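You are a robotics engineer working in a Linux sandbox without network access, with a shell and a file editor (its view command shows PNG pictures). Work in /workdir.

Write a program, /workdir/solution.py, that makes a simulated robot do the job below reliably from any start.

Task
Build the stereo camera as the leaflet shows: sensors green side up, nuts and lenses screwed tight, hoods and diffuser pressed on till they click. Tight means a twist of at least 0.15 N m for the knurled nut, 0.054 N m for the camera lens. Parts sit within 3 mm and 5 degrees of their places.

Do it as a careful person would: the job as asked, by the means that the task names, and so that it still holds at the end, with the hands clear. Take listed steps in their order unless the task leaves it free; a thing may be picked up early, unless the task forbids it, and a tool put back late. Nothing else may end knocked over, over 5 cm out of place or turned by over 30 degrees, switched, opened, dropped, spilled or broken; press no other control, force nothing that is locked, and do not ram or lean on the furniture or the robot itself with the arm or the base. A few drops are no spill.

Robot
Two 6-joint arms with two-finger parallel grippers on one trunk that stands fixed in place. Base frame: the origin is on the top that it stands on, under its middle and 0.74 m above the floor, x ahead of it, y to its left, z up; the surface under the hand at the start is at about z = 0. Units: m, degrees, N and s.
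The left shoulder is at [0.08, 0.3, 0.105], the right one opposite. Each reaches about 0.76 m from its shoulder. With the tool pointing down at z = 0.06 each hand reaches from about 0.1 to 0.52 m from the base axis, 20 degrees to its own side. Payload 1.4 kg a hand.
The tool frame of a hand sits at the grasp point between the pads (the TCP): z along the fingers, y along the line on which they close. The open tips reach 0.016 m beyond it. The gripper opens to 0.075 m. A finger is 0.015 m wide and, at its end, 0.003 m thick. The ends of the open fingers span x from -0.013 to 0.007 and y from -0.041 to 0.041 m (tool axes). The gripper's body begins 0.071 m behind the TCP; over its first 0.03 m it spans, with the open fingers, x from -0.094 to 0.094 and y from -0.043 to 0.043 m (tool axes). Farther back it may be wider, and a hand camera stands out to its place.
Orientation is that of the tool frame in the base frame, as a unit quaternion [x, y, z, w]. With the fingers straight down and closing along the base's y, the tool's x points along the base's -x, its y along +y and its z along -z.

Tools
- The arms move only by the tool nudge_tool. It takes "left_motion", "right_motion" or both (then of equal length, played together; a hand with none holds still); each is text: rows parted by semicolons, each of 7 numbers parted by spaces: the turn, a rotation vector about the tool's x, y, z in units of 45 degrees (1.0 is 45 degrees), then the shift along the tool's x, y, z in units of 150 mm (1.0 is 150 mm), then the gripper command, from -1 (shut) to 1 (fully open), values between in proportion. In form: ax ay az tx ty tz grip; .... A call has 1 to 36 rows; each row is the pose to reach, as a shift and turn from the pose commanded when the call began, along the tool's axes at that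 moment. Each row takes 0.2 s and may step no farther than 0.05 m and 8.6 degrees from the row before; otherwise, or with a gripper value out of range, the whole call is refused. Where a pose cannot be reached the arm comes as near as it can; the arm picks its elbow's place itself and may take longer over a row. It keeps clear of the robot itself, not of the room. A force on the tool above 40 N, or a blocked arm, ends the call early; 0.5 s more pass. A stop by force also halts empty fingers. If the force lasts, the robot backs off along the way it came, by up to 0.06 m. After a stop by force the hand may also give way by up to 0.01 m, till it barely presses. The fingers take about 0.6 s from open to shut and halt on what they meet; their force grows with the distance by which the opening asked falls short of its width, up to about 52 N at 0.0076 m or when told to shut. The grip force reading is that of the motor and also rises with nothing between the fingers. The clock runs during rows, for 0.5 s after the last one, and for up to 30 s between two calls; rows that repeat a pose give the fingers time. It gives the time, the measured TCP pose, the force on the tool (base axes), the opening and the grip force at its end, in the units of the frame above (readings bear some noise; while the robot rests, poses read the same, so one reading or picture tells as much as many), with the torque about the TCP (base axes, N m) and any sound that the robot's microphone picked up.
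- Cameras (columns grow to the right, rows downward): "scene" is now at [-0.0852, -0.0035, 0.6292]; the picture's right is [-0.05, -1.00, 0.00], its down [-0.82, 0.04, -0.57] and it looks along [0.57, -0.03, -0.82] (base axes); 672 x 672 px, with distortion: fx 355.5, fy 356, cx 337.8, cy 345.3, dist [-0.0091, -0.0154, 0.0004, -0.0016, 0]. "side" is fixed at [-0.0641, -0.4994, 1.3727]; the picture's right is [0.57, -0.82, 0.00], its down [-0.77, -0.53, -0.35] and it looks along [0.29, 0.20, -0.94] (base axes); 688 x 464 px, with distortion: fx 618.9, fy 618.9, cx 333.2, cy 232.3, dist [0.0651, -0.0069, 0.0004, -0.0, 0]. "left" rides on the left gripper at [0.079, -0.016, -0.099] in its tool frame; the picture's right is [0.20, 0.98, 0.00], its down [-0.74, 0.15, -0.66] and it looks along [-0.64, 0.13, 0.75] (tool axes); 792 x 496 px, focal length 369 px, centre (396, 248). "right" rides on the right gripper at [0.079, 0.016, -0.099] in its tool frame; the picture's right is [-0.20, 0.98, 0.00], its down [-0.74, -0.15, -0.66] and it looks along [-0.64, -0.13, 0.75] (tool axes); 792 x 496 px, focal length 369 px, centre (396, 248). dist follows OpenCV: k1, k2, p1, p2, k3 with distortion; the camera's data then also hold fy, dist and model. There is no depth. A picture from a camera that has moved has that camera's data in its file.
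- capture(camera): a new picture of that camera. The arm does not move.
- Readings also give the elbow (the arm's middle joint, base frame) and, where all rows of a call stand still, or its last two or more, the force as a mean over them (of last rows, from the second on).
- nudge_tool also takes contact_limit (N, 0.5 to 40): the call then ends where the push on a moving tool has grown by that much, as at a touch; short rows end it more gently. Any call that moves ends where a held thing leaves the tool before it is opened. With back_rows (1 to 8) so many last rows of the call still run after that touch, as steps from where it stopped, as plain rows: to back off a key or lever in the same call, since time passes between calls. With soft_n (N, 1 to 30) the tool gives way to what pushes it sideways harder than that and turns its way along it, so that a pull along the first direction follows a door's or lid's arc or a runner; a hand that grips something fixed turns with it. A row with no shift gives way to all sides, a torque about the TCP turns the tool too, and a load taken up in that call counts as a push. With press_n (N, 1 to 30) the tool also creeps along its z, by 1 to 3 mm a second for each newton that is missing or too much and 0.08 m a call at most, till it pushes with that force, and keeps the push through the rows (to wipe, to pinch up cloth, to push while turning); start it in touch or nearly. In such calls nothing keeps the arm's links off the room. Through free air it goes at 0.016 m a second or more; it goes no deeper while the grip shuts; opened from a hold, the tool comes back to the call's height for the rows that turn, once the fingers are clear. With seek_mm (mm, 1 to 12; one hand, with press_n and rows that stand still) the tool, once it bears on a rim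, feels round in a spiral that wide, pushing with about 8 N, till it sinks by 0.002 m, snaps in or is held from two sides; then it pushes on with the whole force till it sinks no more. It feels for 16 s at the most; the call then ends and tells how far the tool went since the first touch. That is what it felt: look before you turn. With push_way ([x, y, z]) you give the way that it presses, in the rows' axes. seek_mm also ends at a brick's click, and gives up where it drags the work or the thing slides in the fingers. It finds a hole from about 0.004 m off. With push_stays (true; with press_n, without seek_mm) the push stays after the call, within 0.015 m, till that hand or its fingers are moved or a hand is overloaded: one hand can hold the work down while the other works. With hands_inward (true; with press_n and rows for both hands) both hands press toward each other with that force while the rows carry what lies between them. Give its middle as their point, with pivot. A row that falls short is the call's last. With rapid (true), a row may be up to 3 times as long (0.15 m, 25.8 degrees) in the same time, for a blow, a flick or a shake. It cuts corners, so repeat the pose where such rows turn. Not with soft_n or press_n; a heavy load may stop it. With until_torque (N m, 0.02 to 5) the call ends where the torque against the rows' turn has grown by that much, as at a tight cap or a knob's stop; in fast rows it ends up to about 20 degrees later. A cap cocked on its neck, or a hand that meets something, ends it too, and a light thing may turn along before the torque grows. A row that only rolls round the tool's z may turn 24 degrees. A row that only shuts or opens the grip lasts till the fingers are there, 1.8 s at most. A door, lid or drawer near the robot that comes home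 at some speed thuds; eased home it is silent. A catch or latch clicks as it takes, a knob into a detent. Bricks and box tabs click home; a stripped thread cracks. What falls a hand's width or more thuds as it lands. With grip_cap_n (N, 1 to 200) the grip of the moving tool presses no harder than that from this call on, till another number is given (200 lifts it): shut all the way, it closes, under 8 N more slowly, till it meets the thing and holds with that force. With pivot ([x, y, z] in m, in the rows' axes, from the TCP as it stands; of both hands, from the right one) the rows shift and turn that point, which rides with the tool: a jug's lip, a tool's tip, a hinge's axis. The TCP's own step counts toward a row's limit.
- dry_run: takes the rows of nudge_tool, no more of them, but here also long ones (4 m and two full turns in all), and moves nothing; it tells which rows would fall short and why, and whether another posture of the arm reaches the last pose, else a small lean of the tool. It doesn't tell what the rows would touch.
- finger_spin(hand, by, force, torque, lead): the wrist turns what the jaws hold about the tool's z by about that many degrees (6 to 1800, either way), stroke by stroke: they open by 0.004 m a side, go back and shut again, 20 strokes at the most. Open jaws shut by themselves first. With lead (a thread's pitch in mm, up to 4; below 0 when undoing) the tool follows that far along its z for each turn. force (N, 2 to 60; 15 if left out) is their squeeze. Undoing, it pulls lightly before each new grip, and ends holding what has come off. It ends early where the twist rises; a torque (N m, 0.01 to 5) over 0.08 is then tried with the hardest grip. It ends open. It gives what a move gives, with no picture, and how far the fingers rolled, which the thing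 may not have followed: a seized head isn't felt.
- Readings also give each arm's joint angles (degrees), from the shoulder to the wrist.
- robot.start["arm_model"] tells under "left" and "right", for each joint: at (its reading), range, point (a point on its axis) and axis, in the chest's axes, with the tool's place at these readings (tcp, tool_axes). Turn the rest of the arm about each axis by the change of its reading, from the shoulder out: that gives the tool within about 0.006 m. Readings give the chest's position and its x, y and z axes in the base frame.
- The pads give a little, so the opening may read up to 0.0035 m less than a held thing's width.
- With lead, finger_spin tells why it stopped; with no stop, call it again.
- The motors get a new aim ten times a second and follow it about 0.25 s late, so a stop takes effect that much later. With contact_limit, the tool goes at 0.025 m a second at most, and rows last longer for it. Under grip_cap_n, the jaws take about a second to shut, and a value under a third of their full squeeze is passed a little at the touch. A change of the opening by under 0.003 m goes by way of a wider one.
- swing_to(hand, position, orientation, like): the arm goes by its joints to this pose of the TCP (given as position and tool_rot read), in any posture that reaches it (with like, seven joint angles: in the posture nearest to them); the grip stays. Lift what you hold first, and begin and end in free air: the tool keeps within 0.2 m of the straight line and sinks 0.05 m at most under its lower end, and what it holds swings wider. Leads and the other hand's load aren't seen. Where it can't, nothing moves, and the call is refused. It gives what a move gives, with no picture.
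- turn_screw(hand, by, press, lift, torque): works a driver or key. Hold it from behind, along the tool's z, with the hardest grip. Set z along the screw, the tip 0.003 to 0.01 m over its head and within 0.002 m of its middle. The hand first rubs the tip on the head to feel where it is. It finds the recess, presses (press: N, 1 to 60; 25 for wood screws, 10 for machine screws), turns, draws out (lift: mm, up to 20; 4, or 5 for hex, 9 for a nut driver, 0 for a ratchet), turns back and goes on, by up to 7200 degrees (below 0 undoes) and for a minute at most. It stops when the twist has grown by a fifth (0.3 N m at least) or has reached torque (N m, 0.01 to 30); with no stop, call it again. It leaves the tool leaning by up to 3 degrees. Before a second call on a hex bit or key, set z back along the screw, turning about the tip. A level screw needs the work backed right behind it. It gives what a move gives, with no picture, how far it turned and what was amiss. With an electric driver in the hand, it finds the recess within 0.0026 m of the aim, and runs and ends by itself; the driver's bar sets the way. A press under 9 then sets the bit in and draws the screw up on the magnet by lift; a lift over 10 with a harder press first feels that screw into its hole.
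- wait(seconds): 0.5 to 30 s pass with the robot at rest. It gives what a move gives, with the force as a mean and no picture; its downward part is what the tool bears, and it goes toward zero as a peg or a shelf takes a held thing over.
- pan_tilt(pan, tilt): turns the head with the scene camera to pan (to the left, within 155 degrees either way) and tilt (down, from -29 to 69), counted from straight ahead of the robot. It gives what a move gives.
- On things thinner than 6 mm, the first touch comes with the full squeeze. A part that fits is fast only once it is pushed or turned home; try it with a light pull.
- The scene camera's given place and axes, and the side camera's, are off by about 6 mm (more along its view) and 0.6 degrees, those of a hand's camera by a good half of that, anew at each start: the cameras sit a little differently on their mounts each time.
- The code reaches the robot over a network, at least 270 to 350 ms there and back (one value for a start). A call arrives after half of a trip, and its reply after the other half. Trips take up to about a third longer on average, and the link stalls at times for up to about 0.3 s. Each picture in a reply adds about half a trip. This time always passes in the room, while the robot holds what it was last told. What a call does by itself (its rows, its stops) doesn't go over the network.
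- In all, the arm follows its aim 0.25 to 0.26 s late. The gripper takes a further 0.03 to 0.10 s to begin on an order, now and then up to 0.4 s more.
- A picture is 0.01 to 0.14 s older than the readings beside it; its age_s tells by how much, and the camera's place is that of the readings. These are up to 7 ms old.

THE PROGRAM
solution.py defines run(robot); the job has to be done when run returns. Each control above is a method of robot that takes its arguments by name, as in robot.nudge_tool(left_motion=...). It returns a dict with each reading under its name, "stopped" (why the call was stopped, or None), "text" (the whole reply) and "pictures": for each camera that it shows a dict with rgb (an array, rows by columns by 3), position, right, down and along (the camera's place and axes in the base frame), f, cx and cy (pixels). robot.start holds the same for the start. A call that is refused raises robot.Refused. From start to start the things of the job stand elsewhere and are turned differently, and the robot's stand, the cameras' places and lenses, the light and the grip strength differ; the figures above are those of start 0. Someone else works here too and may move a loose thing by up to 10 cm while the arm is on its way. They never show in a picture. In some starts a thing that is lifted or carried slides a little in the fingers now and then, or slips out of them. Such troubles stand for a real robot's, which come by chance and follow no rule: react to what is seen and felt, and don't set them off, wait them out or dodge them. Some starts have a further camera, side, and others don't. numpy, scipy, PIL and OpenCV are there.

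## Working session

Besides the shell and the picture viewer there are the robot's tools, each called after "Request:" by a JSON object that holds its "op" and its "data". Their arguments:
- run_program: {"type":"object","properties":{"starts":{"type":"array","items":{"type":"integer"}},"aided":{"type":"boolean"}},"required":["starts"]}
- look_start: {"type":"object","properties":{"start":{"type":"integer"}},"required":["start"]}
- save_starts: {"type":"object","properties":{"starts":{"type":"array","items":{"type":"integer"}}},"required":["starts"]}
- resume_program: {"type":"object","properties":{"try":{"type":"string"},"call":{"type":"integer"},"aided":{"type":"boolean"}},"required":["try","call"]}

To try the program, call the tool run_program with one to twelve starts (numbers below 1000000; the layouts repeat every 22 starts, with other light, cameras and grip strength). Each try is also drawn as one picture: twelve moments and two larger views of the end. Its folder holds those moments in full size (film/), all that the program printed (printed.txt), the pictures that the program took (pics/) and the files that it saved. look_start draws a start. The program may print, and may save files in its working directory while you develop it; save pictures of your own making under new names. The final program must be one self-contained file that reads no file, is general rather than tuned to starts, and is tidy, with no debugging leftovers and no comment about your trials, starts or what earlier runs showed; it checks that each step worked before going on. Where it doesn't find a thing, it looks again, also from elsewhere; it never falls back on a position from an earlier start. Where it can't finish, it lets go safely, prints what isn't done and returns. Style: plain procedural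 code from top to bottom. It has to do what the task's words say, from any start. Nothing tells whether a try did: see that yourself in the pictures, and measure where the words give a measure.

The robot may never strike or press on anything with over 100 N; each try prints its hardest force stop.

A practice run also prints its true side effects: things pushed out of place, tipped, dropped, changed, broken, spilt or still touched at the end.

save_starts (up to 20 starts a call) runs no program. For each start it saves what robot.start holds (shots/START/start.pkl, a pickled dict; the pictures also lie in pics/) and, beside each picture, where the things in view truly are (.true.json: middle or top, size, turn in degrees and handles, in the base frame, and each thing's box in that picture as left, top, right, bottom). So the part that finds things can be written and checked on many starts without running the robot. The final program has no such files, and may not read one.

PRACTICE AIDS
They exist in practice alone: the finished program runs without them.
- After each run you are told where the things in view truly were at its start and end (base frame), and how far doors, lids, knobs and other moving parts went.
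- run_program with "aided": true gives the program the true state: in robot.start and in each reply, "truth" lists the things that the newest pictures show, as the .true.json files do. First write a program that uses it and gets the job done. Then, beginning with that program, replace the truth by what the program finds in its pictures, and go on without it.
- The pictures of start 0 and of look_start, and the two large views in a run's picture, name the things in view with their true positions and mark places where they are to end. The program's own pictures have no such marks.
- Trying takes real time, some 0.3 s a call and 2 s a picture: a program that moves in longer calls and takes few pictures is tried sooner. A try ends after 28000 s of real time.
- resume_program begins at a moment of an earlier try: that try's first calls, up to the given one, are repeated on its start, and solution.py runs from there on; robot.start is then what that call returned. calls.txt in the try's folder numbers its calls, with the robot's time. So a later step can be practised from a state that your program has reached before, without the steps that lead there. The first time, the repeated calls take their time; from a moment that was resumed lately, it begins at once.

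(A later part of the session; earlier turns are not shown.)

```bash
cd /workdir; cat src/j_handle.py src/l_build.py
```

```text
# ---------------------------------------------------------------- taking and leaving parts

def make_way(world, arm):
    """Parks the other arm."""
    for other in world.arms.values():
        if other is not arm:
            park(world, other)


def go_over(world, arm, poses, opening=None, way=UP):
    """Brings the hand to free air over poses, the innermost first; returns the way down to the outermost."""
    world.aim = arm, poses[0]
    make_way(world, arm)
    space = obstacles(world)
    down = ladder(space, arm, poses[-1], hand_points(arm, opening or arm.opening, arm.load), way)[::-1]
    if not down:
        raise NoWay("the place is out of reach")
    travel(world, space, arm, joints_at(arm, down[0]), opening, then=down[::4] + poses[::-1])
    return down[::-2][::-1]


def part_sigma(kind, place, angle):
    return place, place, place, angle, angle, 2 * angle if kind.period else 1e-3


def approach(world, step, place):
    """Goes to a part and looks, till a plan holds on the spot; returns that plan and the poses down to it."""
    plan = None
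    for _ in range(5):
        for kind in (world.work_kind, step.kind):
            if not known(world, kind):
                search(world, kind)
        last, plan = plan, plan_pick(world, step, place)
        down = go_over(world, plan.arm, plan.poses, plan.load.width + ROOM, -plan.poses[0][:3, 2])
        if last and last.arm is plan.arm and last.thing is plan.thing:
            return plan, down
        view = look(world, plan.arm)
        observe(world, view, around=(plan.poses[0][:3, 3], 150))
        if plan.thing.shot is not view.shot:
            forget(world, [plan.thing])
    raise Setback(f"no {step.kind.name} was where it seemed to be")


def take_up(world, arm, load, poses):
    """Goes in along poses, the innermost first, grips the part that lies there as load tells, and lifts it."""
    grip, middle, clear = poses
    follow(world, arm, [clear], step=6)
    settle(world, arm, clear, within=1.5)
    follow(world, arm, [middle, grip @ pose(z=-4)], step=6)
    follow(world, arm, [grip], step=1.5)
    settle(world, arm, grip, within=1.0)
    set_opening(world, arm, 0, grip_cap_n=200)
    if abs(arm.opening - load.width + 1.5) > 3.5:
        set_opening(world, arm, max(arm.opening, load.width) + ROOM)
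        raise Setback(f"the fingers did not shut on the {load.kind.name} as they should")
    view = look(world, arm)
    T, support, _ = fit_shape(view, load.kind.shape, grip @ load.pose, part_sigma(load.kind, 2, 0.7 * DEG), search=6)
    arm.load = Record(kind=load.kind, width=load.width, pose=inverse(view.tool) @ T, support=support)
    world.lost = None
    forget(world, [thing for thing in known(world, load.kind) if apart(thing.spot.pose, T)[0] < 15])
    footprint = widened(heights_of([(load.kind.shape, T)]), 6) > 0
    np.minimum(world.heights, load.kind.rest, out=world.heights, where=footprint)
    follow(world, arm, [raised(grip, 10)], step=4)
    rise(world, obstacles(world), arm, UP if grip[2, 2] < -0.9 else -grip[:3, 2])


def pick(world, step, place):
    """Takes a part up; returns the plan by which it did."""
    plan, down = approach(world, step, place)
    arm, kind = plan.arm, step.kind
    follow(world, arm, down, step=12)
    view = look(world, arm)
    T, support, _ = fit_shape(view, kind.shape, plan.thing.spot.pose @ plan.turned, table_sigma(kind, 5, 1), search=10)
    if support < 0.45:
        plan.thing.trust -= 0.2
        raise Setback(f"the {kind.name} is not clear from close by")
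    T = pose(*T[:3, 3], yaw_of(T))
    take_up(world, arm, plan.load, way_in(T @ inverse(plan.load.pose), top_of(kind, T)))
    return plan


def let_go(world, arm, way=UP):
    """Opens the fingers and takes the hand out."""
    width, arm.load = arm.load.width, None
    set_opening(world, arm, width + ROOM)
    rise(world, obstacles(world), arm, way)


def find_load(arm, view):
    """Measures how the part sits in the fingers; it may have slid."""
    load, T = arm.load, view.tool @ arm.load.pose
    best = fit_shape(view, load.kind.shape, T, part_sigma(load.kind, 1, DEG), search=6)
    if best[1] < 0.85 * load.support:
        for slide in (0, 4, 8, 12):
            for tilt in (0, -8, 8, -18, 18):
                slid = pose(z=-slide) @ view.tool @ twist((0, 0, 0, 0, tilt * DEG, 0)) @ load.pose
                fit = fit_shape(view, load.kind.shape, slid, part_sigma(load.kind, 3, 4 * DEG), search=10)
                best = fit if fit[1] > best[1] + 0.03 else best
    load.pose = inverse(view.tool) @ best[0]
    return best[0]


def set_down(world, arm, lie=pose()):
    """Sets the held part down on the table, upright unless lie tells otherwise; returns its pose."""
    for _ in range(3):
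        held = arm.load.pose
        poses = plan_drop(world, obstacles(world), arm, arm.load, lie)
        if poses is None:
            raise Setback("there is no room to set the part down")
        down = go_over(world, arm, [poses[0], raised(poses[0], 10)])
        find_load(arm, look(world, arm))
        if np.less(apart(held, arm.load.pose), (2.5, 5 * DEG)).all():
            break
    follow(world, arm, down, step=10)
    follow(world, arm, [raised(poses[0], 2), raised(poses[0], -4)], step=2)
    T = tool_pose(arm) @ arm.load.pose @ inverse(lie)
    T = pose(*T[:2, 3], 0, yaw_of(T)) @ lie
    world.things.append(Record(kind=arm.load.kind, spot=Record(pose=T), trust=1.0, shot=None))
    let_go(world, arm, -poses[0][:3, 2])
    return T


# ---------------------------------------------------------------- building parts in

def find_work(world, view, others=()):
    """The work's pose as a hand's camera sees it from close by."""
    guess, fits = seat_of(world, STEPS[0], 0) @ pose(z=-STEPS[0].home), []
    for shift, search_by in (((0, 0, 0), 10), ((0, 0, 0), 0), ((-3, 0, 0), 0), ((3, 0, 0), 0), ((0, 0, 0), 30)):
        fits.append(fit_shape(view, world.work_kind.shape, guess @ pose(*shift),
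                              (4, 4, 1.5, 0.5 * DEG, 0.5 * DEG, 1.5 * DEG), others, search=search_by))
        if fits[-1][1] > 0.8:
            break
    T, support, _ = max(fits, key=lambda fit: fit[1])
    if support < 0.5:
        raise Setback("the work is not where it was")
    known(world, world.work_kind)[0].spot = Record(pose=pose(*T[:2, 3], 0, yaw_of(T)))
    world.work_yaw = yaw_of(T)
    return T


def tool_over(arm, seat, height):
    """The tool's pose that holds its part at a height over a seat."""
    return raised(seat, height) @ inverse(arm.load.pose)


def offset_from(arm, seat):
    """Where the held part is, counted from a seat."""
    return (tool_pose(arm) @ arm.load.pose - seat)[:3, 3]


def lower(world, arm, seat, height, step):
    play(world, arm, [reading_for(arm, tool_over(arm, seat, height))], step=step)


def line_up(world, arm, step, place):
    """Brings the held part over its seat; returns the pose that it is to have, and how far the arm sags."""
    def measure():
        view = look(world, arm)
        return find_work(world, view, [(step.kind.shape, find_load(arm, view))]) @ pose(place, 0, step.home) @ turned

    for _ in range(3):
        space, held = obstacles(world), arm.load.pose
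        cost, turned = best_seat(world, space, arm, step, place, arm.load)
        if cost > 8:
            set_down(world, arm)
            raise NoWay("the part cannot go in as it is held")
        seat = seat_of(world, step, place) @ turned
        first = tool_over(arm, seat, step.lift + 9)
        if step.kind.radius > 50:
            first = min((pose(*aside * seat[:3, 1] + 7 * UP) @ first for aside in (-50, 50)),
                        key=lambda T: strain(space, arm, [T], hand_points(arm, arm.opening)))
        follow(world, arm, go_over(world, arm, [tool_over(arm, seat, 0), first]), step=8)
        sag, seat = max(0, (arm.command - arm.reading)[2, 3]), measure()
        if np.less(apart(held, arm.load.pose), (2.5, 5 * DEG)).all():
            break
    if step.kind.radius > 50:
        follow(world, arm, [tool_over(arm, seat, step.lift + 9 + sag)], step=8)
        return seat, sag
    follow(world, arm, [tool_over(arm, seat, step.lift + 4 + sag)], step=1.5)
    return measure(), sag


def likeliest_spot(touches, sunk, sight, rise_by):
    """Where the seat most likely is, after touches at which the part sank or did not.

    A picture errs most along its line of sight, and by how much shows in the height at which the work is met.
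    """
    grid = np.dstack(np.meshgrid(*[np.arange(-6, 6.1, 0.2)] * 2))
    off = grid - np.clip(0.7 * sight[:2] * rise_by / min(sight[2], -0.5), -2, 2)
    chance = (1 + (length(off) ** 2 - (off @ sight[:2]) ** 2 * 1.2) / 2.5) ** -2.5
    for touch, has_sunk in zip(touches, sunk):
        near = np.exp(-(length(grid - touch[:2]) / 0.8) ** 4)
        chance *= near + 0.001 if has_sunk else 1 - 0.9 * near
    return grid.reshape(-1, 2)[cv2.GaussianBlur(chance, (0, 0), 2).argmax()]


def find_way_in(world, arm, step, seat, sag):
    """Touches down on one spot after another till the held part sinks in; returns the seat as felt."""
    sight = (seat - tool_pose(arm) @ arm.mount)[:3, 3]
    touches, spot, trim = [], np.zeros(2), np.zeros(2)
    for count in range(16):
        waggle = (count > 4) * (count % 3 - 1) * 0.6 / step.kind.radius if step.kind.period else 0
        wanted = pose(*spot) @ seat @ pose(yaw=waggle)
        aim = pose(*trim) @ wanted
        follow(world, arm, [tool_over(arm, aim, step.lift + 2.5 + sag)], step=1.5)
        settle(world, arm, tool_over(arm, wanted, step.lift + 2.5), within=0.5)
        lower(world, arm, aim, step.lift - 8, 1)
        touches.append(offset_from(arm, seat))
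        heights = np.array(touches)[:, 2]
        rim_height = np.percentile(heights, 75)
        sunk = heights < max(rim_height, step.lift - 0.9) - 1.8
        if sunk[-1]:
            return pose(*touches[-1][:2] - spot) @ aim
        lower(world, arm, aim, step.lift + 6 + sag, 4)
        trim = np.clip(trim + 0.5 * (spot - touches[-1][:2]), -4, 4)
        spot = likeliest_spot(touches, sunk, sight / length(sight), rim_height - step.lift)
    raise Setback(f"the {step.kind.name} found no way in")


def slide_home(world, arm, step, seat):
    """Slides the held part down as far as it goes by itself; where it catches, the robot feels round."""
    for _ in range(3):
        lower(world, arm, seat, step.stop - 6, 3)
        if offset_from(arm, seat)[2] < step.stop + 2.5:
            return seat
        play(world, arm, [arm.command] * 2, press_n=3, seek_mm=3, push_way=list(-arm.command[2, :3]))
        take_aim(world, arm, arm.reading)
        if length(offset_from(arm, seat)[:2]) > 5:
            break
        seat = pose(*offset_from(arm, seat)[:2]) @ seat
    raise Setback(f"the {step.kind.name} stuck on its way in")


def held_in_seat(world, arm, step, place):
    """Whether a picture shows the held part in its seat. Pictures tell less along the line of sight."""
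    view = look(world, arm)
    T = find_load(arm, view)
    seat = find_work(world, view, [(step.kind.shape, T)]) @ pose(place, 0, step.home + step.stop)
    off, sight = (T - seat)[:3, 3], (T - view.pose)[:3, 3]
    return length(np.cross(off, sight)) / length(sight) < 3.3 and length(off) < 7


def press_home(world, arm, step, seat, clicks):
    """Presses the held part down till it clicks."""
    for depth in (8, 12, 17, 24):
        if world.clicks == clicks:
            lower(world, arm, seat, -depth, 1.5)
    lower(world, arm, seat, -1, 4)
    if world.clicks == clicks:
        raise Setback(f"the {step.kind.name} did not click")


def start_thread(world, arm, step, seat):
    """Gives the held part a first turn, pressing lightly, so that its thread takes."""
    space, points = obstacles(world), hand_points(arm, arm.load.width + ROOM)
    poses = []
    for angle in np.arange(7.5, 121, 7.5) * DEG:
        T = tool_over(arm, seat @ pose(yaw=-angle), step.stop)
        if strain(space, arm, [T], points) == np.inf:
            break
        poses.append(reading_for(arm, raised(T, -4)))
    if poses:
        play(world, arm, poses + [raised(poses[-1], 3)])


def insert(world, arm, step, place):
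    """Puts the held part in its seat and lets go of it."""
    clicks = world.clicks
    seat = slide_home(world, arm, step, find_way_in(world, arm, step, *line_up(world, arm, step, place)))
    if step.fix == "click":
        press_home(world, arm, step, seat, clicks)
    elif not held_in_seat(world, arm, step, place):
        raise Setback(f"the {step.kind.name} went down beside its seat")
    if step.fix == "screw":
        start_thread(world, arm, step, seat)
    world.placed = True
    let_go(world, arm)


def seen_in_seat(world, arm, step, place, heights):
    """Looks at a part in its seat; returns the seat's pose and the part's height over it."""
    view, home = look(world, arm), pose(place, 0, step.home)
    seat = find_work(world, view, [(step.kind.shape, raised(seat_of(world, step, place), np.mean(heights)))]) @ home
    sigma = (0.3, 0.3, 3, 0.3 * DEG, 0.3 * DEG, DEG if step.kind.period else 1e-3)
    others = [(world.work_kind.shape, seat @ inverse(home))]
    T, support, _ = max((fit_shape(view, step.kind.shape, raised(seat, z), sigma, others) for z in heights),
                        key=lambda fit: fit[1])
    if support < 0.35:
        world.placed, world.lost = False, Record(arm=arm, pose=seat)
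        raise Setback(f"the {step.kind.name} is not in its seat")
    return seat, (inverse(seat) @ T)[2, 3]


def stroke(world, arm, step, tool_at, span, near_home):
    """Turns the gripped part by up to span; returns how far it did, and whether the part has come tight."""
    angles = np.linspace(0, span, 2 + int(span / ((7.5 if near_home else 15) * DEG)))[1:]
    if play(world, arm, [reading_for(arm, tool_at(angle)) for angle in angles],
            until_torque=step.tight / 2, rapid=not near_home):
        return span, arm.torque[2] >= step.tight
    turned = min(np.linspace(0, span, 200), key=lambda angle: apart(tool_at(angle), tool_pose(arm))[1])
    for turned in np.arange(turned, min(turned + 36 * DEG, span + 3 * DEG), 3 * DEG):
        follow(world, arm, [tool_at(turned)] * 3)
        if arm.torque[2] >= step.tight:
            return turned, True
    return turned, False


def screw_in(world, step, place):
    """Turns a part that sits on its thread down, stroke by stroke, till it is tight."""
    plan = plan_strokes(world, obstacles(world, idle=True), step, place)
    arm, seat, height = plan.arm, seat_of(world, step, place), step.stop

    def tool_at(angle):
        return raised(seat, height) @ pose(yaw=plan.start - angle) @ inverse(plan.load.pose)

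    over = raised(tool_at(0), step.kind.height - step.tip + 5)
    follow(world, arm, go_over(world, arm, [tool_at(0), over], plan.load.width + ROOM), step=10)
    seat, height = seen_in_seat(world, arm, step, place, np.arange(0, step.stop + 3, 2))
    follow(world, arm, [tool_at(0)], step=4)
    for _ in range(int(12 * 2 * np.pi / plan.span)):
        seat, height = seen_in_seat(world, arm, step, place, height + np.array([-1.5, 0, 1]))
        follow(world, arm, [tool_at(0)], step=2)
        settle(world, arm, tool_at(0), within=1.5)
        set_opening(world, arm, 0, grip_cap_n=step.squeeze)
        if arm.opening < plan.load.width - 6:
            set_opening(world, arm, plan.load.width + ROOM)
            raise Setback(f"the fingers missed the {step.kind.name}")
        turned, tight = stroke(world, arm, step, tool_at, plan.span, height < 1.8)
        set_opening(world, arm, plan.load.width + ROOM)
        if tight and seen_in_seat(world, arm, step, place, (-1, 0, 1))[1] < 1:
            return
        back = np.linspace(turned, 0, 2 + int(turned / (18 * DEG)))[1:]
        follow(world, arm, [tool_at(angle) for angle in back], rapid=True)
    raise Setback(f"the {step.kind.name} did not come tight")


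def mark_built(world, step, place):
    """Adds a part to the model of the work."""
    before = world.work_kind
    colour = "orange" if step.kind.name == "front plate" else before.colour
    shape = before.shape + shifted(step.kind.shape, place, step.home)
    world.work_kind = kind_of(before.name, colour, shape, period=np.pi)
    for work in known(world, before):
        work.kind = world.work_kind
    world.placed, world.failed = False, []
    world.to_do.pop(0)


def build_in(world, step, place):
    """Fetches a part, puts it in its place and makes it fast."""
    while not world.placed:
        holding = [arm for arm in world.arms.values() if arm.load]
        if holding:
            insert(world, holding[0], step, place)
            if step.fix != "screw":
                seen_in_seat(world, holding[0], step, place, (0, 2))
        else:
            plan = pick(world, step, place)
            if not plan.direct:
                set_down(world, plan.arm)
    if step.fix == "screw":
        screw_in(world, step, place)
    mark_built(world, step, place)


# ---------------------------------------------------------------- the job

def recover(world, setbacks):
    """Takes the hands out of the way and looks at the table again. A part is tried once more as it is held."""
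    for arm in world.arms.values():
        if arm.load and setbacks < 2 and known(world, world.work_kind):
            return
        if arm.load:
            set_down(world, arm)
    for arm in world.arms.values():
        park(world, arm)
    look_round(world)
    world.lost = None


def stand_down(world):
    """Sets down what a hand still holds, parks the arms and turns the head to the work."""
    for arm in world.arms.values():
        with suppress(Setback, world.robot.Refused):
            if arm.load:
                set_down(world, arm)
    for arm in world.arms.values():
        with suppress(Setback, world.robot.Refused):
            park(world, arm)
    for work in known(world, world.work_kind):
        world.robot.pan_tilt(pan=np.arctan2(work.spot.pose[1, 3], work.spot.pose[0, 3]) / DEG, tilt=58)


def run(robot):
    world, setbacks, upset = new_world(robot), 0, False
    while world.to_do and setbacks < 10:
        world.aim = None
        try:
            if not world.surveyed:
                survey(world)
            elif upset:
                recover(world, setbacks)
            build_in(world, *world.to_do[0])
            setbacks, upset = 0, False
        except (Setback, robot.Refused) as setback:
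            print("Setback:", setback)
            upset = not isinstance(setback, NoWay) or bool(world.lost)
            setbacks += 1 if upset else 0.2
            if world.aim and not world.lost:
                world.failed.append(world.aim)
    stand_down(world)
    if world.to_do:
        print("Not done:", ", ".join(step.kind.name for step, _ in world.to_do))
    else:
        print("The camera is built.")
```

```bash
cd /workdir; cat dev/wrap.py dev/stub.py dev/build.py dev/sm.sh; cat dev/off.py; ls runs | tail -20; df -h /workdir | tail -1; free -m
```

```text
"""logging wrapper round core (development only)"""
import os
os.environ['OMP_NUM_THREADS']=os.environ['OPENBLAS_NUM_THREADS']='1'
from dv import *
import re,resource,core,gzip,traceback,glob,json
cv2.setNumThreads(1)
G=Record(setbacks=0,most=8,R=None,w=None,depth=0,stop=None)
def P(*a): print(f'[{G.R.n} {G.R.t:.0f}s]'+' '*G.depth,*a)
def f1(x): return '('+' '.join(f'{v:.1f}' for v in np.ravel(x))+')'
def hook(name,before=None,after=None):
    f=getattr(core,name)
    def g(*a,**k):
        if before: before(*a,**k)
        r=f(*a,**k)
        if after: after(r,*a,**k)
        return r
    setattr(core,name,g)
def ck(w,tag):
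    r=w.robot; w.robot=None
    with gzip.open(f'w{G.R.n}.pkl.gz','wb',1) as f: pickle.dump(w,f)
    w.robot=r
def restore(path,robot):
    w=pickle.load(gzip.open(path,'rb')); w.robot=robot; by={s.kind.name:s for s in core.STEPS}; w.to_do=[(by[s.kind.name],p) for s,p in w.to_do]
    for a in w.arms.values(): vars(a).setdefault('aim_is_exact',False)
    for t in w.things:
        if t.kind.name!='back plate': t.kind=core.KINDS[t.kind.name]
    return w
def things(w):
    out=[]
    for t in w.things:
        d=[(length((T-t.spot.pose)[:2,3]),k.name) for k,T in G.true]; e,nm=min(d) if d else (0,'')
        out.append(f"{t.kind.name.split()[-1][:4]}{t.trust*100:.0f}"+(f':{e:.0f}' if nm==t.kind.name and e<40 else f'@{t.spot.pose[0,3]:.0f},{t.spot.pose[1,3]:.0f}'))
    return ' '.join(out)
def tr(w,name):
    if not G.R.truth: return ''
    return ' '.join(f"T{f1(np.array(t['centre'])*1000)}y{t['yaw']:.0f}t{t['tilt']}" for t in tlist(G.R.truth) if NAMES.get(t['name'])==name)
def install():
    def b_build(w,step,place):
        G.w=w; G.collect=False; w.true=G.true
        ck(w,'')
        if G.stop and G.stop(w): raise SystemExit
        P('=====',step.kind.name,place,f'cpu{time.process_time():.0f}',time.strftime('%H:%M'))
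    hook('build_in',b_build)
    hook('look_round',None,lambda r,w,*a: P('round',things(w)))
    hook('survey',None,lambda r,w: P('surveyed',len(w.things),'of',len(G.true),things(w)))
    hook('map_room',None,lambda r,w,v: P('room wall',f'{np.arctan2(-w.solids[1][0,1],-w.solids[1][0,0])/DEG:.0f} {w.solids[1][0,3]:.0f}','leaflet',f1(w.leaflet[:2,3]),f'{yaw_of(w.leaflet)/DEG:.0f}'))
    hook('calibrate_arm',None,lambda r,w,a: P('calibrated',a.hand,f1(a.error[:10]/DEG),f1(a.error[10:13]),'mount',f1((a.mount-a.given_mount)[:3,3]),'misfit',f1(np.percentile(core.calibrate(w),[50,90,100]))))
    hook('observe',None,lambda r,w,v,**k: v.shot.owner.hand and P(' observe',v.shot.owner.hand,r,sum(t.shot is v.shot for t in w.things),'of',len(w.things)))
    hook('plan_pick',None,lambda p,w,s,pl: P(' plan',p.arm.hand,f'pitch {pitch_of(p.poses[0]):.0f} q6 {core.joints_at(p.arm,p.poses[0])[5]/DEG:.0f} w{p.load.width} cost {p.cost:.1f}',p.direct,f1(p.poses[0][:3,3]),f'trust {p.thing.trust:.2f}'))
    hook('take_up',None,lambda r,w,a,l,p: P(' picked',f'open {a.opening:.1f} su {a.load.support:.2f}',f1(v6(inverse(l.pose)@a.load.pose))))
    def b_load(a,v): G.lp=a.load.pose
    def a_load(r,a,v):
        d=v6(inverse(G.lp)@a.load.pose)
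        if abs(d).max()>.9 or G.fit[1]<.7: P('  load',f1(d),f'su {G.fit[1]:.2f}')
    hook('find_load',b_load,a_load)
    def a_fit(r,v,shape,T,sigma,others=(),**k):
        G.fit=r; G.sus=G.sus+[r[1]]; caller=sys._getframe(2).f_code.co_name
        if v.shot.owner.hand and r[1]>.4:
            pickle.dump(dict(n=G.lastcap,caller=caller,shape=shape,T0=T,T=r[0],su=r[1],others=list(others),pose=v.pose,tool=v.tool,opening=v.opening,built=17-len(G.w.to_do) if G.w else 0),G.fits); G.fits.flush()
    hook('fit_shape',None,a_fit); G.sus=[]
    def b_work(w,v,o=()): G.sus=[]; k=core.known(w,w.work_kind); G.g=k[0].spot.pose if k else None
    def a_work(r,w,v,o=()):
        G.work=r; G.view=v
        if not G.quiet or max(G.sus)<.65: P('  work',f1(v6(inverse(G.g)@r)),f'su {max(G.sus):.2f}')
        G.sus=[]
    hook('find_work',b_work,a_work)
    G.quiet=False
    def state(a,seat): return f1(v6(inverse(seat)@core.tool_pose(a)@a.load.pose))+' F'+f1(a.force)
    def a_line(r,w,a,s,p): G.seat=r[0]; G.lift=s.lift; P('  lined',state(a,r[0]),f'sag {r[1]:.1f}')
    hook('line_up',None,a_line)
    hook('lower',None,lambda r,w,a,seat,h,st: h<G.lift and P(f'  lower {h:.1f}',state(a,G.seat),'aim',f1((inverse(G.seat)@seat)[:2,3])))
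    hook('set_down',lambda *a: P(' set down'))
    hook('search',lambda w,k: P(' search',k.name))
    def b_seen(*a): G.quiet=True
    def a_seen(r,w,a,s,p,h): G.quiet=False; P(f'  seen z {r[1]:.2f} su {max(G.sus):.2f}')
    hook('seen_in_seat',b_seen,a_seen)
    hook('plan_strokes',lambda w,*a: ck(w,''),lambda p,*a: P(' strokes',p.arm.hand,f'pitch {pitch_of(inverse(p.load.pose)):.0f} span {p.span/DEG:.0f}'))
    hook('stroke',None,lambda r,w,a,*x: P('   stroke',f'{r[0]/DEG:.0f}',r[1],'M',a.torque,f'open {a.opening:.1f}'))
    def b_held(*a): G.quiet=True
    def a_held(r,w,a,s,p):
        G.quiet=False; T=G.view.tool@a.load.pose; off=(inverse(G.work@pose(p,0,s.home+s.stop))@T)[:3,3]; ray=G.work[:3,:3].T@(T-G.view.pose)[:3,3]; ray/=length(ray)
        P('  held',r,f1(off),f'along {off@ray:.1f} across {length(np.cross(off,ray)):.1f}')
    hook('held_in_seat',b_held,a_held)
    hook('take_aim',None,lambda r,w,a,T: sys._getframe(2).f_code.co_name=='slide_home' and P('  felt',state(a,G.seat)))
    hook('recover',lambda w,n: ck(w,''))
    init=core.Setback.__init__
    def new(s,*a):
        G.setbacks+=1
        if G.setbacks>G.most: P('too many setbacks'); raise SystemExit
        init(s,*a); G.quiet=False; P('SETBACK',*a,[f.name for f in traceback.extract_stack()[:-1] if f.name!='g'][-5:])
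    core.Setback.__init__=new
def pitch_of(T): return np.arccos(min(1,-T[2,2]))/DEG*(1 if T[2,0]<=1e-6 else -1)
class Log(Rec):
    def __getattr__(s,k):
        f=getattr(s.r,k)
        def g(**kw):
            r=f(**kw); s.n+=1; s.last=r
            if k=='dry_run':
                if 'fall short' in r['text']: P('   dry',re.sub(r'(, \d+)+','..',r['text'])[:150])
                return r
            s.t=r.get('time',s.t)
            if r.get('truth'):
                s.truth=r['truth']
                if G.collect:
                    for t in tlist(s.truth):
                        if t['name'] in NAMES and not any(length((tpose(t)[1]-T)[:2,3])<5 for k_,T in G.true): G.true.append(tpose(t))
            extra={a:b for a,b in r.items() if a not in s.start and a not in('taken','stops so far') and 'allow a turn' not in a and a not in('truth','pictures') and 'mean force' not in a and not a.startswith('stop')}
            if (r.get('stopped') or extra) and 'seek_mm' not in kw or 'gave up' in str(r.get('stopped')): P('   !!',k,str(r.get('stopped'))[:110],str(extra)[:200])
            if k=='nudge_tool' and 'until_torque' not in kw and kw.get('left_motion',kw.get('right_motion')).count(';')==2 and sys._getframe(3).f_code.co_name in('stroke',):
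                h='left' if 'left_motion' in kw else 'right'; P('   twist',r[h+'_wrist_torque'],r[h+'_opening'])
            if 'left_opening' in r: G.op=[r['left_opening'],r['right_opening']]
            if k=='capture': G.lastcap=s.n; G.caps.write(json.dumps([s.n,kw['camera'],*G.op])+'\n'); G.caps.flush()
            return r
        return g
def main(robot,resume=None,stop=None,body=None):
    tofile(); R=G.R=Log(robot); G.true=[]; G.collect=not resume; G.op=[robot.start['left_opening'],robot.start['right_opening']]; G.stop=stop; G.caps=open('caps.txt','w'); G.fits=open('fits.pkl','wb'); install()
    try:
        if resume:
            R.n=int(resume.split('/w')[-1].split('.')[0]); w=restore(resume,R); core.note(w,robot.start)
            if body: return body(w)
            core.new_world=lambda r: w; w.surveyed=True
        core.run(R)
    except SystemExit: pass
    except BaseException: traceback.print_exc(file=sys.stdout)
    P('end',f'cpu{time.process_time():.0f}')
import sys
sys.path.insert(0,'/workdir/dev')
import wrap
def run(robot):
    wrap.main(robot)
import glob,sys
src=''.join(open(f).read() for f in sorted(glob.glob('/workdir/src/*.py')))
open('/workdir/dev/core.py','w').write(src)
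if len(sys.argv)>1: open('/workdir/solution.py','w').write(src)
#!/bin/bash
# summary of runs: setbacks and ends
for d in /workdir/runs/$1_start*; do echo "== $(basename $d) parts $(grep ===== $d/out.txt | awk '{print $4,$5,$6}' | sed 's/cpu.*//' | uniq | wc -l) pecks $(grep -c 'lower [0-9-]*\.[0-9]* ' $d/out.txt) $(tail -2 $d/out.txt | tr '\n' ' ' | cut -c1-110)"; awk '/=====/{s=$4" "$5} /SETBACK|Error/{print "   ",s,substr($0,1,'${2:-150}')}' $d/out.txt | head -${3:-9}; done
"""offline helpers"""
from dv import *
import json,glob
from sheet import sheet
class Fake:
    def __init__(s,start): s.start=start
    def capture(s,camera): return {'pictures':s.start['pictures']}
def start_world(n):
    d=pickle.load(open(f'/workdir/shots/{n}/start.pkl','rb')); w=new_world(Fake(d)); return w
def truths(n):
    out={}
    for f in glob.glob(f'/workdir/shots/{n}/pics/*.true.json'):
        for t in json.load(open(f))['things']: out[(t['name'],tuple(t['centre']))]=t
    return list(out.values())
class FileBot:
    def __init__(s,png): s.png=png
    def capture(s,camera):
        d=json.load(open(s.png[:-4]+'.json')); d['rgb']=cv2.imread(s.png)[:,:,::-1].copy(); return {'pictures':{camera:d}}
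def file_view(w,png,opening=None):
    name=png[:-4].split('_')[-1]; w.robot=FileBot(png); o=w.head if name=='scene' else w.arms[name]
    if opening is not None: o.opening=opening
    return look(w,o)
class Ideal(Fake):
    def __init__(s,start):
        s.start=start; s.r={k:v for k,v in start.items() if k!='pictures'}; s.r['stopped']=None; s.rows=0
    def pan_tilt(s,**k): return s.r
    def nudge_tool(s,**k):
        h='left' if 'left_motion' in k else 'right'; rows=np.array([list(map(float,r.split())) for r in k[h+'_motion'].split(';')]); s.rows+=len(rows)
        T=frame(Rotation.from_quat(s.r[h+'_tool_rot']).as_matrix(),1000*np.array(s.r[h+'_position']))@twist(np.r_[rows[-1,3:6]*150,rows[-1,:3]*45*DEG])
        s.r[h+'_tool_rot']=Rotation.from_matrix(T[:3,:3]).as_quat(); s.r[h+'_position']=T[:3,3]/1000; s.r[h+'_opening']=(rows[-1,6]+1)*.0375; return s.r
def draw_map(w,space=None,extra=()):
    space=space or obstacles(w); im=np.zeros((*w.heights.shape,3),np.uint8); h=w.heights*w.table
    im[w.table>0]=(70,110,140); im[h>0]=(120,120,0); im[h>20]=(170,170,0); im[h>45]=(230,140,0); im[space.tight>0]=(255,255,255); im[space.tight>=60]=(255,120,120); im[space.tight>=130]=(255,0,0)
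    P=np.c_[map_points(np.ones_like(w.table),1),np.full(h.size,20),np.ones(h.size)]
    for f in w.solids: m=((P@f.T).max(1)<0).reshape(h.shape); im[m]//=np.uint8([1,3,1]); im[m,2]=200
    for k,T in getattr(w,'true',[]):
        if not any(t.kind.name==k.name and length((t.spot.pose-T)[:2,3])<8 for t in w.things): cv2.circle(im,tuple(to_cells(T[:2,3]).astype(int)),12,(0,255,0),2)
    im=np.ascontiguousarray(im.transpose(1,0,2)[::-1,::-1]); return im[30:680,130:820]
def surveyed(s):
    d=sorted(glob.glob(f'/workdir/runs/*_start{s}/out.txt')); d=[os.path.dirname(x) for x in d if 'surveyed' in open(x).read()][-1]
    n=min(int(f.split('/w')[-1].split('.')[0]) for f in glob.glob(d+'/w*.gz')); return wrap.restore(f'{d}/w{n}.pkl.gz',None)
import wrap
def run_view(run,n,ckpt=None):
    """the view taken at call n of a run, with the last checkpoint's world"""
    d=f'/workdir/runs/{run}'; cks=sorted(int(f.split('/w')[-1].split('.')[0]) for f in glob.glob(d+'/w*.gz'))
    w=wrap.restore(f'{d}/w{ckpt or max([c for c in cks if c<=n] or cks[:1])}.pkl.gz',None)
    caps=[json.loads(l) for l in open(d+'/caps.txt')]; fs=sorted(glob.glob(d+'/pics/*.png'),key=lambda f:int(os.path.basename(f).split('_')[0]))[-len(caps):]
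    i=max(j for j,c in enumerate(caps) if c[0]<=n); c=caps[i]; assert c[1] in fs[i],(c,fs[i])
    return w,file_view(w,fs[i],None if c[1]=='scene' else 1000*(c[2 if c[1]=='left' else 3] or .036))
import os
def fits_of(run):
    out=[]; f=open(f'/workdir/runs/{run}/fits.pkl','rb')
    while True:
        try: out.append(pickle.load(f))
        except Exception: return out
def pic_file(run,n,cache={}):
    if run not in cache:
        d=f'/workdir/runs/{run}'; caps=[json.loads(l) for l in open(d+'/caps.txt')]
        fs=sorted(glob.glob(d+'/pics/*.png'),key=lambda f:int(os.path.basename(f).split('_')[0]))[-len(caps):]
        cache[run]={c[0]:f for c,f in zip(caps,fs)}
    return cache[run][n]
def fit_view(run,f):
    png=pic_file(run,f['n']); d=json.load(open(png[:-4]+'.json')); rgb=cv2.imread(png)[:,:,::-1].copy()
    v=Record(rgb=rgb,f=d['f'],centre=np.array([d['cx'],d['cy']])-.5,smooth=cv2.GaussianBlur(np.sqrt(rgb.astype(np.float32)+8)*16,(0,0),.7),tool=f['tool'],opening=f['opening'])
    place_camera(v,f['pose']); v.covered=gripper_mask(v,v.tool,v.opening); return v
026_start9
027_start1
027_start12
027_start14
027_start15
027_start16
027_start17
027_start19
027_start20
027_start21
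027_start8
028_start22
028_start23
029_start22
030_start22
031_start23
032_start22
032_start23
032_start27
032_start34
/dev/vda        252G  4.8G   77G   6% /
               total        used        free      shared  buff/cache   available
Mem:            3984         372        3495          13         352        3612
Swap:              0           0           0
```

```bash
cd /workdir; grep -v "stroke\|seen z\|twist" runs/032_start27/out.txt | awk '/===== light filter/{f=1} f' | head -60 | cut -c1-200; echo ...; grep -v "stroke\|seen z\|twist" runs/032_start27/out.txt | awk '/===== lens -60/{f=1} f' | cut -c1-200 | head -120
```

```text
[207 385s] ===== light filter -60 cpu45 01:08
[207 385s]  plan left pitch 0 q6 -25 w24 cost 1.6 True (294.9 136.0 30.3) trust 0.69
[212 396s]  observe left True 1 of 18
[212 396s]  plan left pitch 0 q6 -33 w24 cost 1.0 True (267.7 204.1 30.3) trust 0.80
[215 400s]  observe left True 2 of 18
[215 400s]  plan left pitch 0 q6 -25 w24 cost 0.9 True (296.7 136.8 30.3) trust 0.61
[218 403s]  observe left True 0 of 17
[218 403s]  plan left pitch 24 q6 75 w24 cost 2.9 True (414.4 144.1 31.2) trust 0.44
[221 409s]  observe left True 1 of 16
[221 409s]  search light filter
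[233 428s] round nut84:8 diff80@684,-167 nut85:9 proj80:9 hood92@162,-199 hold88:7 hold88:5 lens76:13 lens81:9 spac92:8 spac87:7 plat92:8 plat88:7 hood83:11 filt56:7 filt55:7 spac38@256,434
[233 428s]  plan left pitch 0 q6 -25 w24 cost 1.6 True (295.2 135.8 30.3) trust 0.55
[236 442s]  observe left True 0 of 17
[236 442s] SETBACK no light filter was where it seemed to be ['main', 'run', 'build_in', 'pick', 'approach']
Setback: no light filter was where it seemed to be
[244 456s] round nut84:8 diff80@684,-167 nut85:10 proj80:9 hood92@162,-199 hold88:7 hold88:5 lens76:13 lens81:9 spac92:8 spac87:7 plat92:8 plat88:7 hood83:11 filt56:7 spac38@253,431 filt55:7
[244 456s] ===== light filter -60 cpu62 01:09
[244 456s]  plan left pitch 0 q6 -33 w24 cost 1.7 True (267.8 204.7 30.3) trust 0.56
[247 469s]  observe left True 1 of 17
[247 469s]  plan left pitch 0 q6 54 w40 cost 2.1 True (295.4 135.7 30.3) trust 0.59
[250 474s]  observe left True 4 of 17
[250 474s]  plan left pitch 0 q6 -33 w24 cost 1.4 True (268.1 205.5 30.3) trust 0.70
[253 480s]  observe left True 1 of 17
[253 480s]  plan left pitch 0 q6 59 w40 cost 2.2 True (295.3 136.1 30.3) trust 0.61
[256 485s]  observe left True 4 of 17
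[256 485s]  plan left pitch 0 q6 -33 w24 cost 1.4 True (267.9 205.0 30.3) trust 0.70
[259 492s]  observe left True 1 of 17
[259 492s] SETBACK no light filter was where it seemed to be ['main', 'run', 'build_in', 'pick', 'approach']
Setback: no light filter was where it seemed to be
[267 505s] round nut84:8 diff80@684,-167 nut85:10 proj80:9 hood92@162,-199 hold88:8 hold88:5 lens76:14 lens81:9 spac92:9 spac87:8 plat92:8 plat88:7 hood83:12 spac38@253,431 filt61:7 filt56:7
[267 505s] ===== light filter -60 cpu71 01:10
[267 505s]  plan left pitch 0 q6 43 w40 cost 2.2 True (267.8 204.8 30.3) trust 0.56
[270 516s]  observe left True 3 of 17
[270 516s]  plan left pitch 0 q6 43 w40 cost 1.6 True (267.7 204.0 30.3) trust 0.83
[281 530s]  picked open 38.6 su 1.00 (0.0 -0.2 -1.2 -0.3 -0.1 0.4)
[285 538s]   work (1.1 0.9 0.7 -0.2 0.1 -0.0) su 0.84
[287 540s]   work (-0.1 0.7 0.8 -0.2 0.1 0.1) su 0.85
[287 540s]   lined (0.9 2.0 18.6 -0.2 -0.0 -0.3) F(-0.5 1.8 -0.7) sag 0.0
[292 549s]   lower 4.0 (-0.4 0.7 11.0 0.2 0.3 0.1) F(0.1 -0.4 4.8) aim (0.0 0.0)
[298 560s]   lower 4.0 (0.6 -1.1 2.9 -0.1 0.1 -0.2) F(0.8 -0.7 0.5) aim (0.5 -0.6)
[299 562s]   lower -6.0 (0.3 -1.4 -1.1 -0.1 0.1 -0.1) F(1.3 -1.5 3.1) aim (0.8 -1.5)
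[300 562s]   held True (-0.5 -0.7 -1.0) along 1.1 across 0.7
[303 566s] ===== light filter 60 cpu73 01:11
[303 566s]  plan right pitch 12 q6 49 w24 cost 2.6 True (296.0 133.9 31.0) trust 0.82
[308 580s]  observe right True 2 of 16
[308 580s]  plan right pitch 12 q6 49 w24 cost 1.7 True (296.1 133.9 31.0) trust 0.84
[320 596s]  picked open 22.6 su 1.00 (0.5 0.1 -0.3 0.5 -0.5 -0.6)
[324 603s]   work (0.1 -2.9 -0.3 -0.5 0.1 -0.3) su 0.94
[326 606s]   work (-0.0 0.1 0.0 -0.5 0.1 -0.0) su 0.91
[326 606s]   lined (-1.7 0.8 17.4 0.1 0.1 0.2) F(1.5 1.3 0.7) sag 1.2
[329 612s]   lower 4.0 (-1.1 0.2 6.5 0.3 -0.0 0.1) F(-1.1 -0.8 1.3) aim (0.0 0.0)
[330 614s]   lower -6.0 (-1.5 0.1 -0.0 0.5 -0.1 0.2) F(-0.4 -0.1 4.9) aim (-1.1 0.2)
[331 614s]   held True (-0.5 0.1 0.5) along -0.7 across 0.0
[334 617s] ===== lens holder -60 cpu74 01:11
[334 617s]  plan right pitch 0 q6 -37 w21 cost 0.5 True (245.5 -246.1 25.5) trust 0.88
[337 621s]  observe right True 3 of 15
[337 621s]  plan right pitch 0 q6 -36 w21 cost 0.2 True (245.7 -245.9 25.5) trust 0.90
[348 634s]  picked open 19.9 su 0.97 (-0.9 -0.9 -0.8 0.0 0.0 -0.4)
[352 640s]   work (-0.8 -0.3 0.2 0.5 -0.4 0.2) su 0.90
[354 642s]   work (-0.3 0.0 0.4 0.5 -0.4 0.1) su 0.84
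...
[811 1430s] ===== lens -60 cpu95 01:33
[811 1430s]  plan right pitch 0 q6 22 w28 cost 0.6 True (323.0 -347.3 32.5) trust 0.81
[816 1436s]  observe right True 2 of 7
[816 1436s]  plan right pitch 0 q6 22 w28 cost 0.3 True (322.7 -347.0 32.5) trust 0.85
[827 1450s]  picked open 25.7 su 0.95 (0.2 0.3 -1.0 0.7 1.1 -0.2)
[831 1457s]   work (1.1 0.2 -0.4 0.3 0.2 -0.2) su 0.87
[833 1459s]   work (0.6 -0.1 -0.3 0.2 0.1 -0.2) su 0.89
[833 1459s]   lined (1.3 0.9 11.3 -0.1 -0.0 0.1) F(-0.2 0.0 -0.3) sag 0.0
[835 1464s]   lower -1.7 (0.9 -0.0 3.8 -0.4 -0.1 0.2) F(0.2 0.4 3.7) aim (0.0 0.0)
[841 1475s]   lower -1.7 (0.5 -0.2 4.0 0.1 0.0 -0.2) F(-0.9 0.5 3.8) aim (1.3 -0.7)
[847 1486s]   lower -1.7 (1.2 0.2 3.9 0.2 0.1 -0.1) F(0.5 1.1 3.9) aim (1.9 -0.9)
[853 1496s]   lower -1.7 (1.0 -0.2 3.9 -0.0 -0.1 -0.1) F(1.0 1.5 4.4) aim (2.2 -1.6)
[859 1507s]   lower -1.7 (1.3 -0.2 3.8 0.2 0.1 -0.1) F(-0.2 1.7 3.8) aim (2.7 -1.9)
[865 1518s]   lower -1.7 (1.7 0.2 3.8 0.3 0.2 0.1) F(0.5 -0.4 2.7) aim (3.0 -2.5)
[871 1528s]   lower -1.7 (1.0 -0.1 3.7 0.3 0.2 -0.0) F(-0.4 0.6 3.0) aim (2.6 -3.3)
[877 1539s]   lower -1.7 (1.7 -0.3 3.7 0.7 0.4 0.1) F(0.4 0.7 4.5) aim (3.0 -3.9)
[880 1545s]   lower -1.7 (0.8 -0.8 3.8 0.5 0.2 -0.1) F(-0.3 0.5 3.0) aim (2.4 -4.5)
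[886 1556s]   lower -1.7 (0.5 -0.8 3.8 0.1 0.0 0.1) F(0.4 0.4 4.5) aim (1.1 -2.9)
[892 1567s]   lower -1.7 (0.5 -0.5 3.6 0.1 0.0 0.1) F(-0.4 0.4 3.4) aim (0.7 -2.3)
[898 1577s]   lower -1.7 (0.4 -0.5 3.9 -0.1 -0.3 0.1) F(-0.7 0.1 2.4) aim (0.4 -1.6)
[904 1588s]   lower -1.7 (0.5 -0.4 3.8 -0.1 -0.2 -0.1) F(0.0 0.0 4.1) aim (0.0 -1.0)
[910 1599s]   lower -1.7 (0.2 -0.7 3.8 -0.2 -0.1 0.0) F(0.5 0.2 3.1) aim (-0.4 -0.5)
[916 1610s]   lower -1.7 (0.9 0.5 3.7 -0.1 -0.2 0.1) F(0.4 1.6 6.0) aim (-0.4 0.3)
[922 1620s]   lower -1.7 (1.1 0.1 3.8 -0.1 -0.0 0.0) F(-0.2 -0.6 3.1) aim (1.2 -1.7)
[923 1622s] SETBACK the lens found no way in ['main', 'run', 'build_in', 'insert', 'find_way_in']
Setback: the lens found no way in
[923 1622s] ===== lens -60 cpu97 01:40
[928 1628s]   work (-0.6 -0.2 0.8 0.0 0.0 0.0) su 0.87
[930 1630s]   work (-0.6 -0.2 0.7 0.1 0.1 0.0) su 0.89
[930 1630s]   lined (0.1 1.3 11.4 -0.1 0.1 0.2) F(0.3 1.1 -0.1) sag 0.0
[935 1640s]   lower -1.7 (0.4 0.9 2.8 -0.1 -0.3 0.1) F(-0.2 1.6 4.4) aim (0.0 0.0)
[936 1641s]   lower -2.8 (0.4 1.3 2.8 -0.1 -0.3 0.1) F(0.3 0.7 4.7) aim (0.4 0.9)
[937 1641s]   held True (-0.3 -0.6 -0.0) along -0.3 across 0.6
[999 1767s]    !! nudge_tool stopped in row 8 (right hand): the torque grew by the amount asked; the commanded pose is now the measured one {}
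[1006 1776s] ===== lens 60 cpu100 01:45
[1006 1776s]  plan right pitch 57 q6 -0 w28 cost 11.8 False (746.3 -296.2 30.6) trust 0.76
[1011 1784s]  observe right True 0 of 6
[1011 1784s]  search lens
[1023 1804s] round diff80@684,-167 hood92@162,-199 plat92:10 hood83:12 spac38@253,431 lens51:14
[1023 1804s]  plan right pitch 57 q6 -0 w28 cost 11.7 False (745.9 -295.8 30.6) trust 0.51
[1026 1812s]  observe right True 1 of 6
[1026 1812s]  plan right pitch 54 q6 -11 w28 cost 10.8 False (730.2 -293.3 31.1) trust 0.49
[1029 1815s]  observe right True 0 of 6
[1029 1815s]  search lens
[1041 1835s] round diff80@684,-167 hood92@162,-199 plat92:10 hood83:12 spac38@253,431 lens51:14
[1041 1835s]  plan right pitch 57 q6 -0 w28 cost 11.7 False (746.1 -295.9 30.6) trust 0.51
[1044 1843s]  observe right True 1 of 6
[1044 1843s]  plan right pitch 54 q6 -11 w28 cost 10.9 False (730.4 -292.2 31.1) trust 0.55
[1047 1847s]  observe right True 0 of 6
[1047 1847s] SETBACK no lens was where it seemed to be ['main', 'run', 'build_in', 'pick', 'approach']
Setback: no lens was where it seemed to be
[1055 1861s] round diff80@684,-167 hood92@162,-199 plat92:10 hood83:12 spac38@253,431 lens51:14
[1055 1861s] ===== lens 60 cpu109 01:47
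[1055 1861s]  plan right pitch 57 q6 10 w28 cost 12.9 False (747.5 -298.3 30.6) trust 0.51
[1058 1869s]  observe right True 0 of 6
[1058 1869s]  search lens
[1070 1888s] round diff80@684,-167 hood92@162,-198 plat92:10 hood83:12 spac38@253,431 lens51:14
[1070 1888s]  plan right pitch 57 q6 10 w28 cost 12.9 False (746.9 -298.0 30.6) trust 0.51
[1073 1897s]  observe right True 0 of 6
[1073 1897s]  search lens
[1085 1917s] round diff80@684,-167 hood92@162,-198 plat92:10 hood83:12 spac38@253,431 lens54:14
[1085 1917s]  plan right pitch 57 q6 10 w28 cost 12.8 False (746.7 -297.9 30.6) trust 0.54
[1088 1925s]  observe right True 0 of 6
[1088 1925s]  search lens
[1100 1945s] round diff80@685,-167 hood92@162,-198 plat92:10 hood83:12 spac38@253,431 lens56:14
[1100 1945s]  plan right pitch 57 q6 10 w28 cost 12.9 False (747.3 -298.3 30.6) trust 0.56
[1103 1953s]  observe right True 0 of 6
[1103 1953s]  search lens
[1115 1973s] round diff80@685,-167 hood92@162,-198 plat92:10 hood83:12 spac38@253,431 lens49:14
[1115 1973s]  plan right pitch 57 q6 10 w28 cost 12.9 False (747.7 -298.5 30.6) trust 0.49
[1118 1982s]  observe right True 0 of 6
[1118 1982s] SETBACK no lens was where it seemed to be ['main', 'run', 'build_in', 'pick', 'approach']
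Setback: no lens was where it seemed to be
[1126 1996s] round diff80@685,-167 hood92@162,-198 plat92:10 hood83:12 spac38@253,431 lens52:14
[1126 1996s] ===== lens 60 cpu121 01:49
[1126 1996s]  plan right pitch 57 q6 -11 w28 cost 14.5 False (746.9 -293.8 30.6) trust 0.52
[1129 2004s]  observe right True 1 of 6
[1129 2004s]  plan right pitch 54 q6 -1 w28 cost 14.2 False (732.4 -289.8 31.1) trust 0.60
[1132 2007s]  observe right True 0 of 6
[1132 2007s]  search lens
[1144 2027s] round diff80@685,-167 hood92@162,-198 plat92:10 hood83:12 spac38@253,431 lens52:14
[1144 2027s]  plan right pitch 57 q6 -11 w28 cost 14.5 False (747.2 -294.0 30.6) trust 0.52
[1147 2035s]  observe right True 1 of 6
[1147 2035s]  plan right pitch 54 q6 -1 w28 cost 14.2 False (731.5 -287.3 31.1) trust 0.50
[1150 2038s]  observe right True 0 of 6
[1150 2038s]  search lens
[1162 2058s] round diff80@685,-167 hood92@162,-198 plat92:10 hood83:12 spac38@253,431 lens52:14
[1162 2058s]  plan right pitch 57 q6 -11 w28 cost 14.5 False (746.9 -293.7 30.6) trust 0.52
[1165 2067s]  observe right True 1 of 6
[1165 2067s] SETBACK no lens was where it seemed to be ['main', 'run', 'build_in', 'pick', 'approach']
Setback: no lens was where it seemed to be
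[1173 2081s] round diff80@685,-167 hood92@162,-198 plat92:10 hood83:12 spac38@253,431 lens53:14
[1173 2081s] ===== lens 60 cpu128 01:50
[1173 2081s]  plan right pitch 57 q6 -0 w28 cost 16.7 False (746.9 -296.2 30.6) trust 0.53
[1176 2089s]  observe right True 0 of 6
[1176 2089s]  search lens
[1188 2108s] round diff80@685,-167 hood92@162,-198 plat92:10 hood83:12 spac38@253,431 lens51:14
[1188 2108s]  plan right pitch 57 q6 -0 w28 cost 16.6 False (745.5 -295.8 30.6) trust 0.51
[1191 2116s]  observe right True 0 of 6
[1191 2116s]  search lens
[1203 2137s] round diff80@685,-167 hood92@162,-198 plat92:10 hood83:12 spac38@253,431 lens54:14
[1203 2137s]  plan right pitch 57 q6 -0 w28 cost 16.7 False (747.6 -296.3 30.6) trust 0.54
[1206 2145s]  observe right True 0 of 6
[1206 2145s]  search lens
[1218 2165s] round diff80@685,-167 hood92@162,-198 plat92:10 hood83:12 spac38@253,431 lens53:14
[1218 2165s]  plan right pitch 57 q6 -0 w28 cost 16.7 False (746.7 -296.0 30.6) trust 0.53
[1221 2173s]  observe right True 1 of 6
[1221 2173s]  plan right pitch 57 q6 21 w28 cost 13.9 False (731.4 -297.8 30.6) trust 0.52
[1224 2176s]  observe right True 1 of 6
[1224 2176s] SETBACK no lens was where it seemed to be ['main', 'run', 'build_in', 'pick', 'approach']
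Setback: no lens was where it seemed to be
[1232 2191s] round diff80@684,-166 hood92@162,-198 plat92:10 hood83:12 spac38@253,431 lens51:14
[1232 2191s] ===== lens 60 cpu138 01:52
[1232 2191s]  plan right pitch 57 q6 -0 w28 cost 17.2 False (746.4 -295.9 30.6) trust 0.51
[1235 2199s]  observe right True 1 of 6
[1235 2199s]  plan right pitch 54 q6 -1 w28 cost 16.8 False (738.4 -294.9 31.1) trust 0.50
[1238 2202s]  observe right True 0 of 6
[1238 2202s]  search lens
[1250 2221s] round diff80@685,-166 hood92@162,-198 plat92:10 hood83:12 spac38@253,431 lens50:14
[1250 2221s]  plan right pitch 57 q6 -0 w28 cost 17.2 False (746.3 -296.1 30.6) trust 0.50
```

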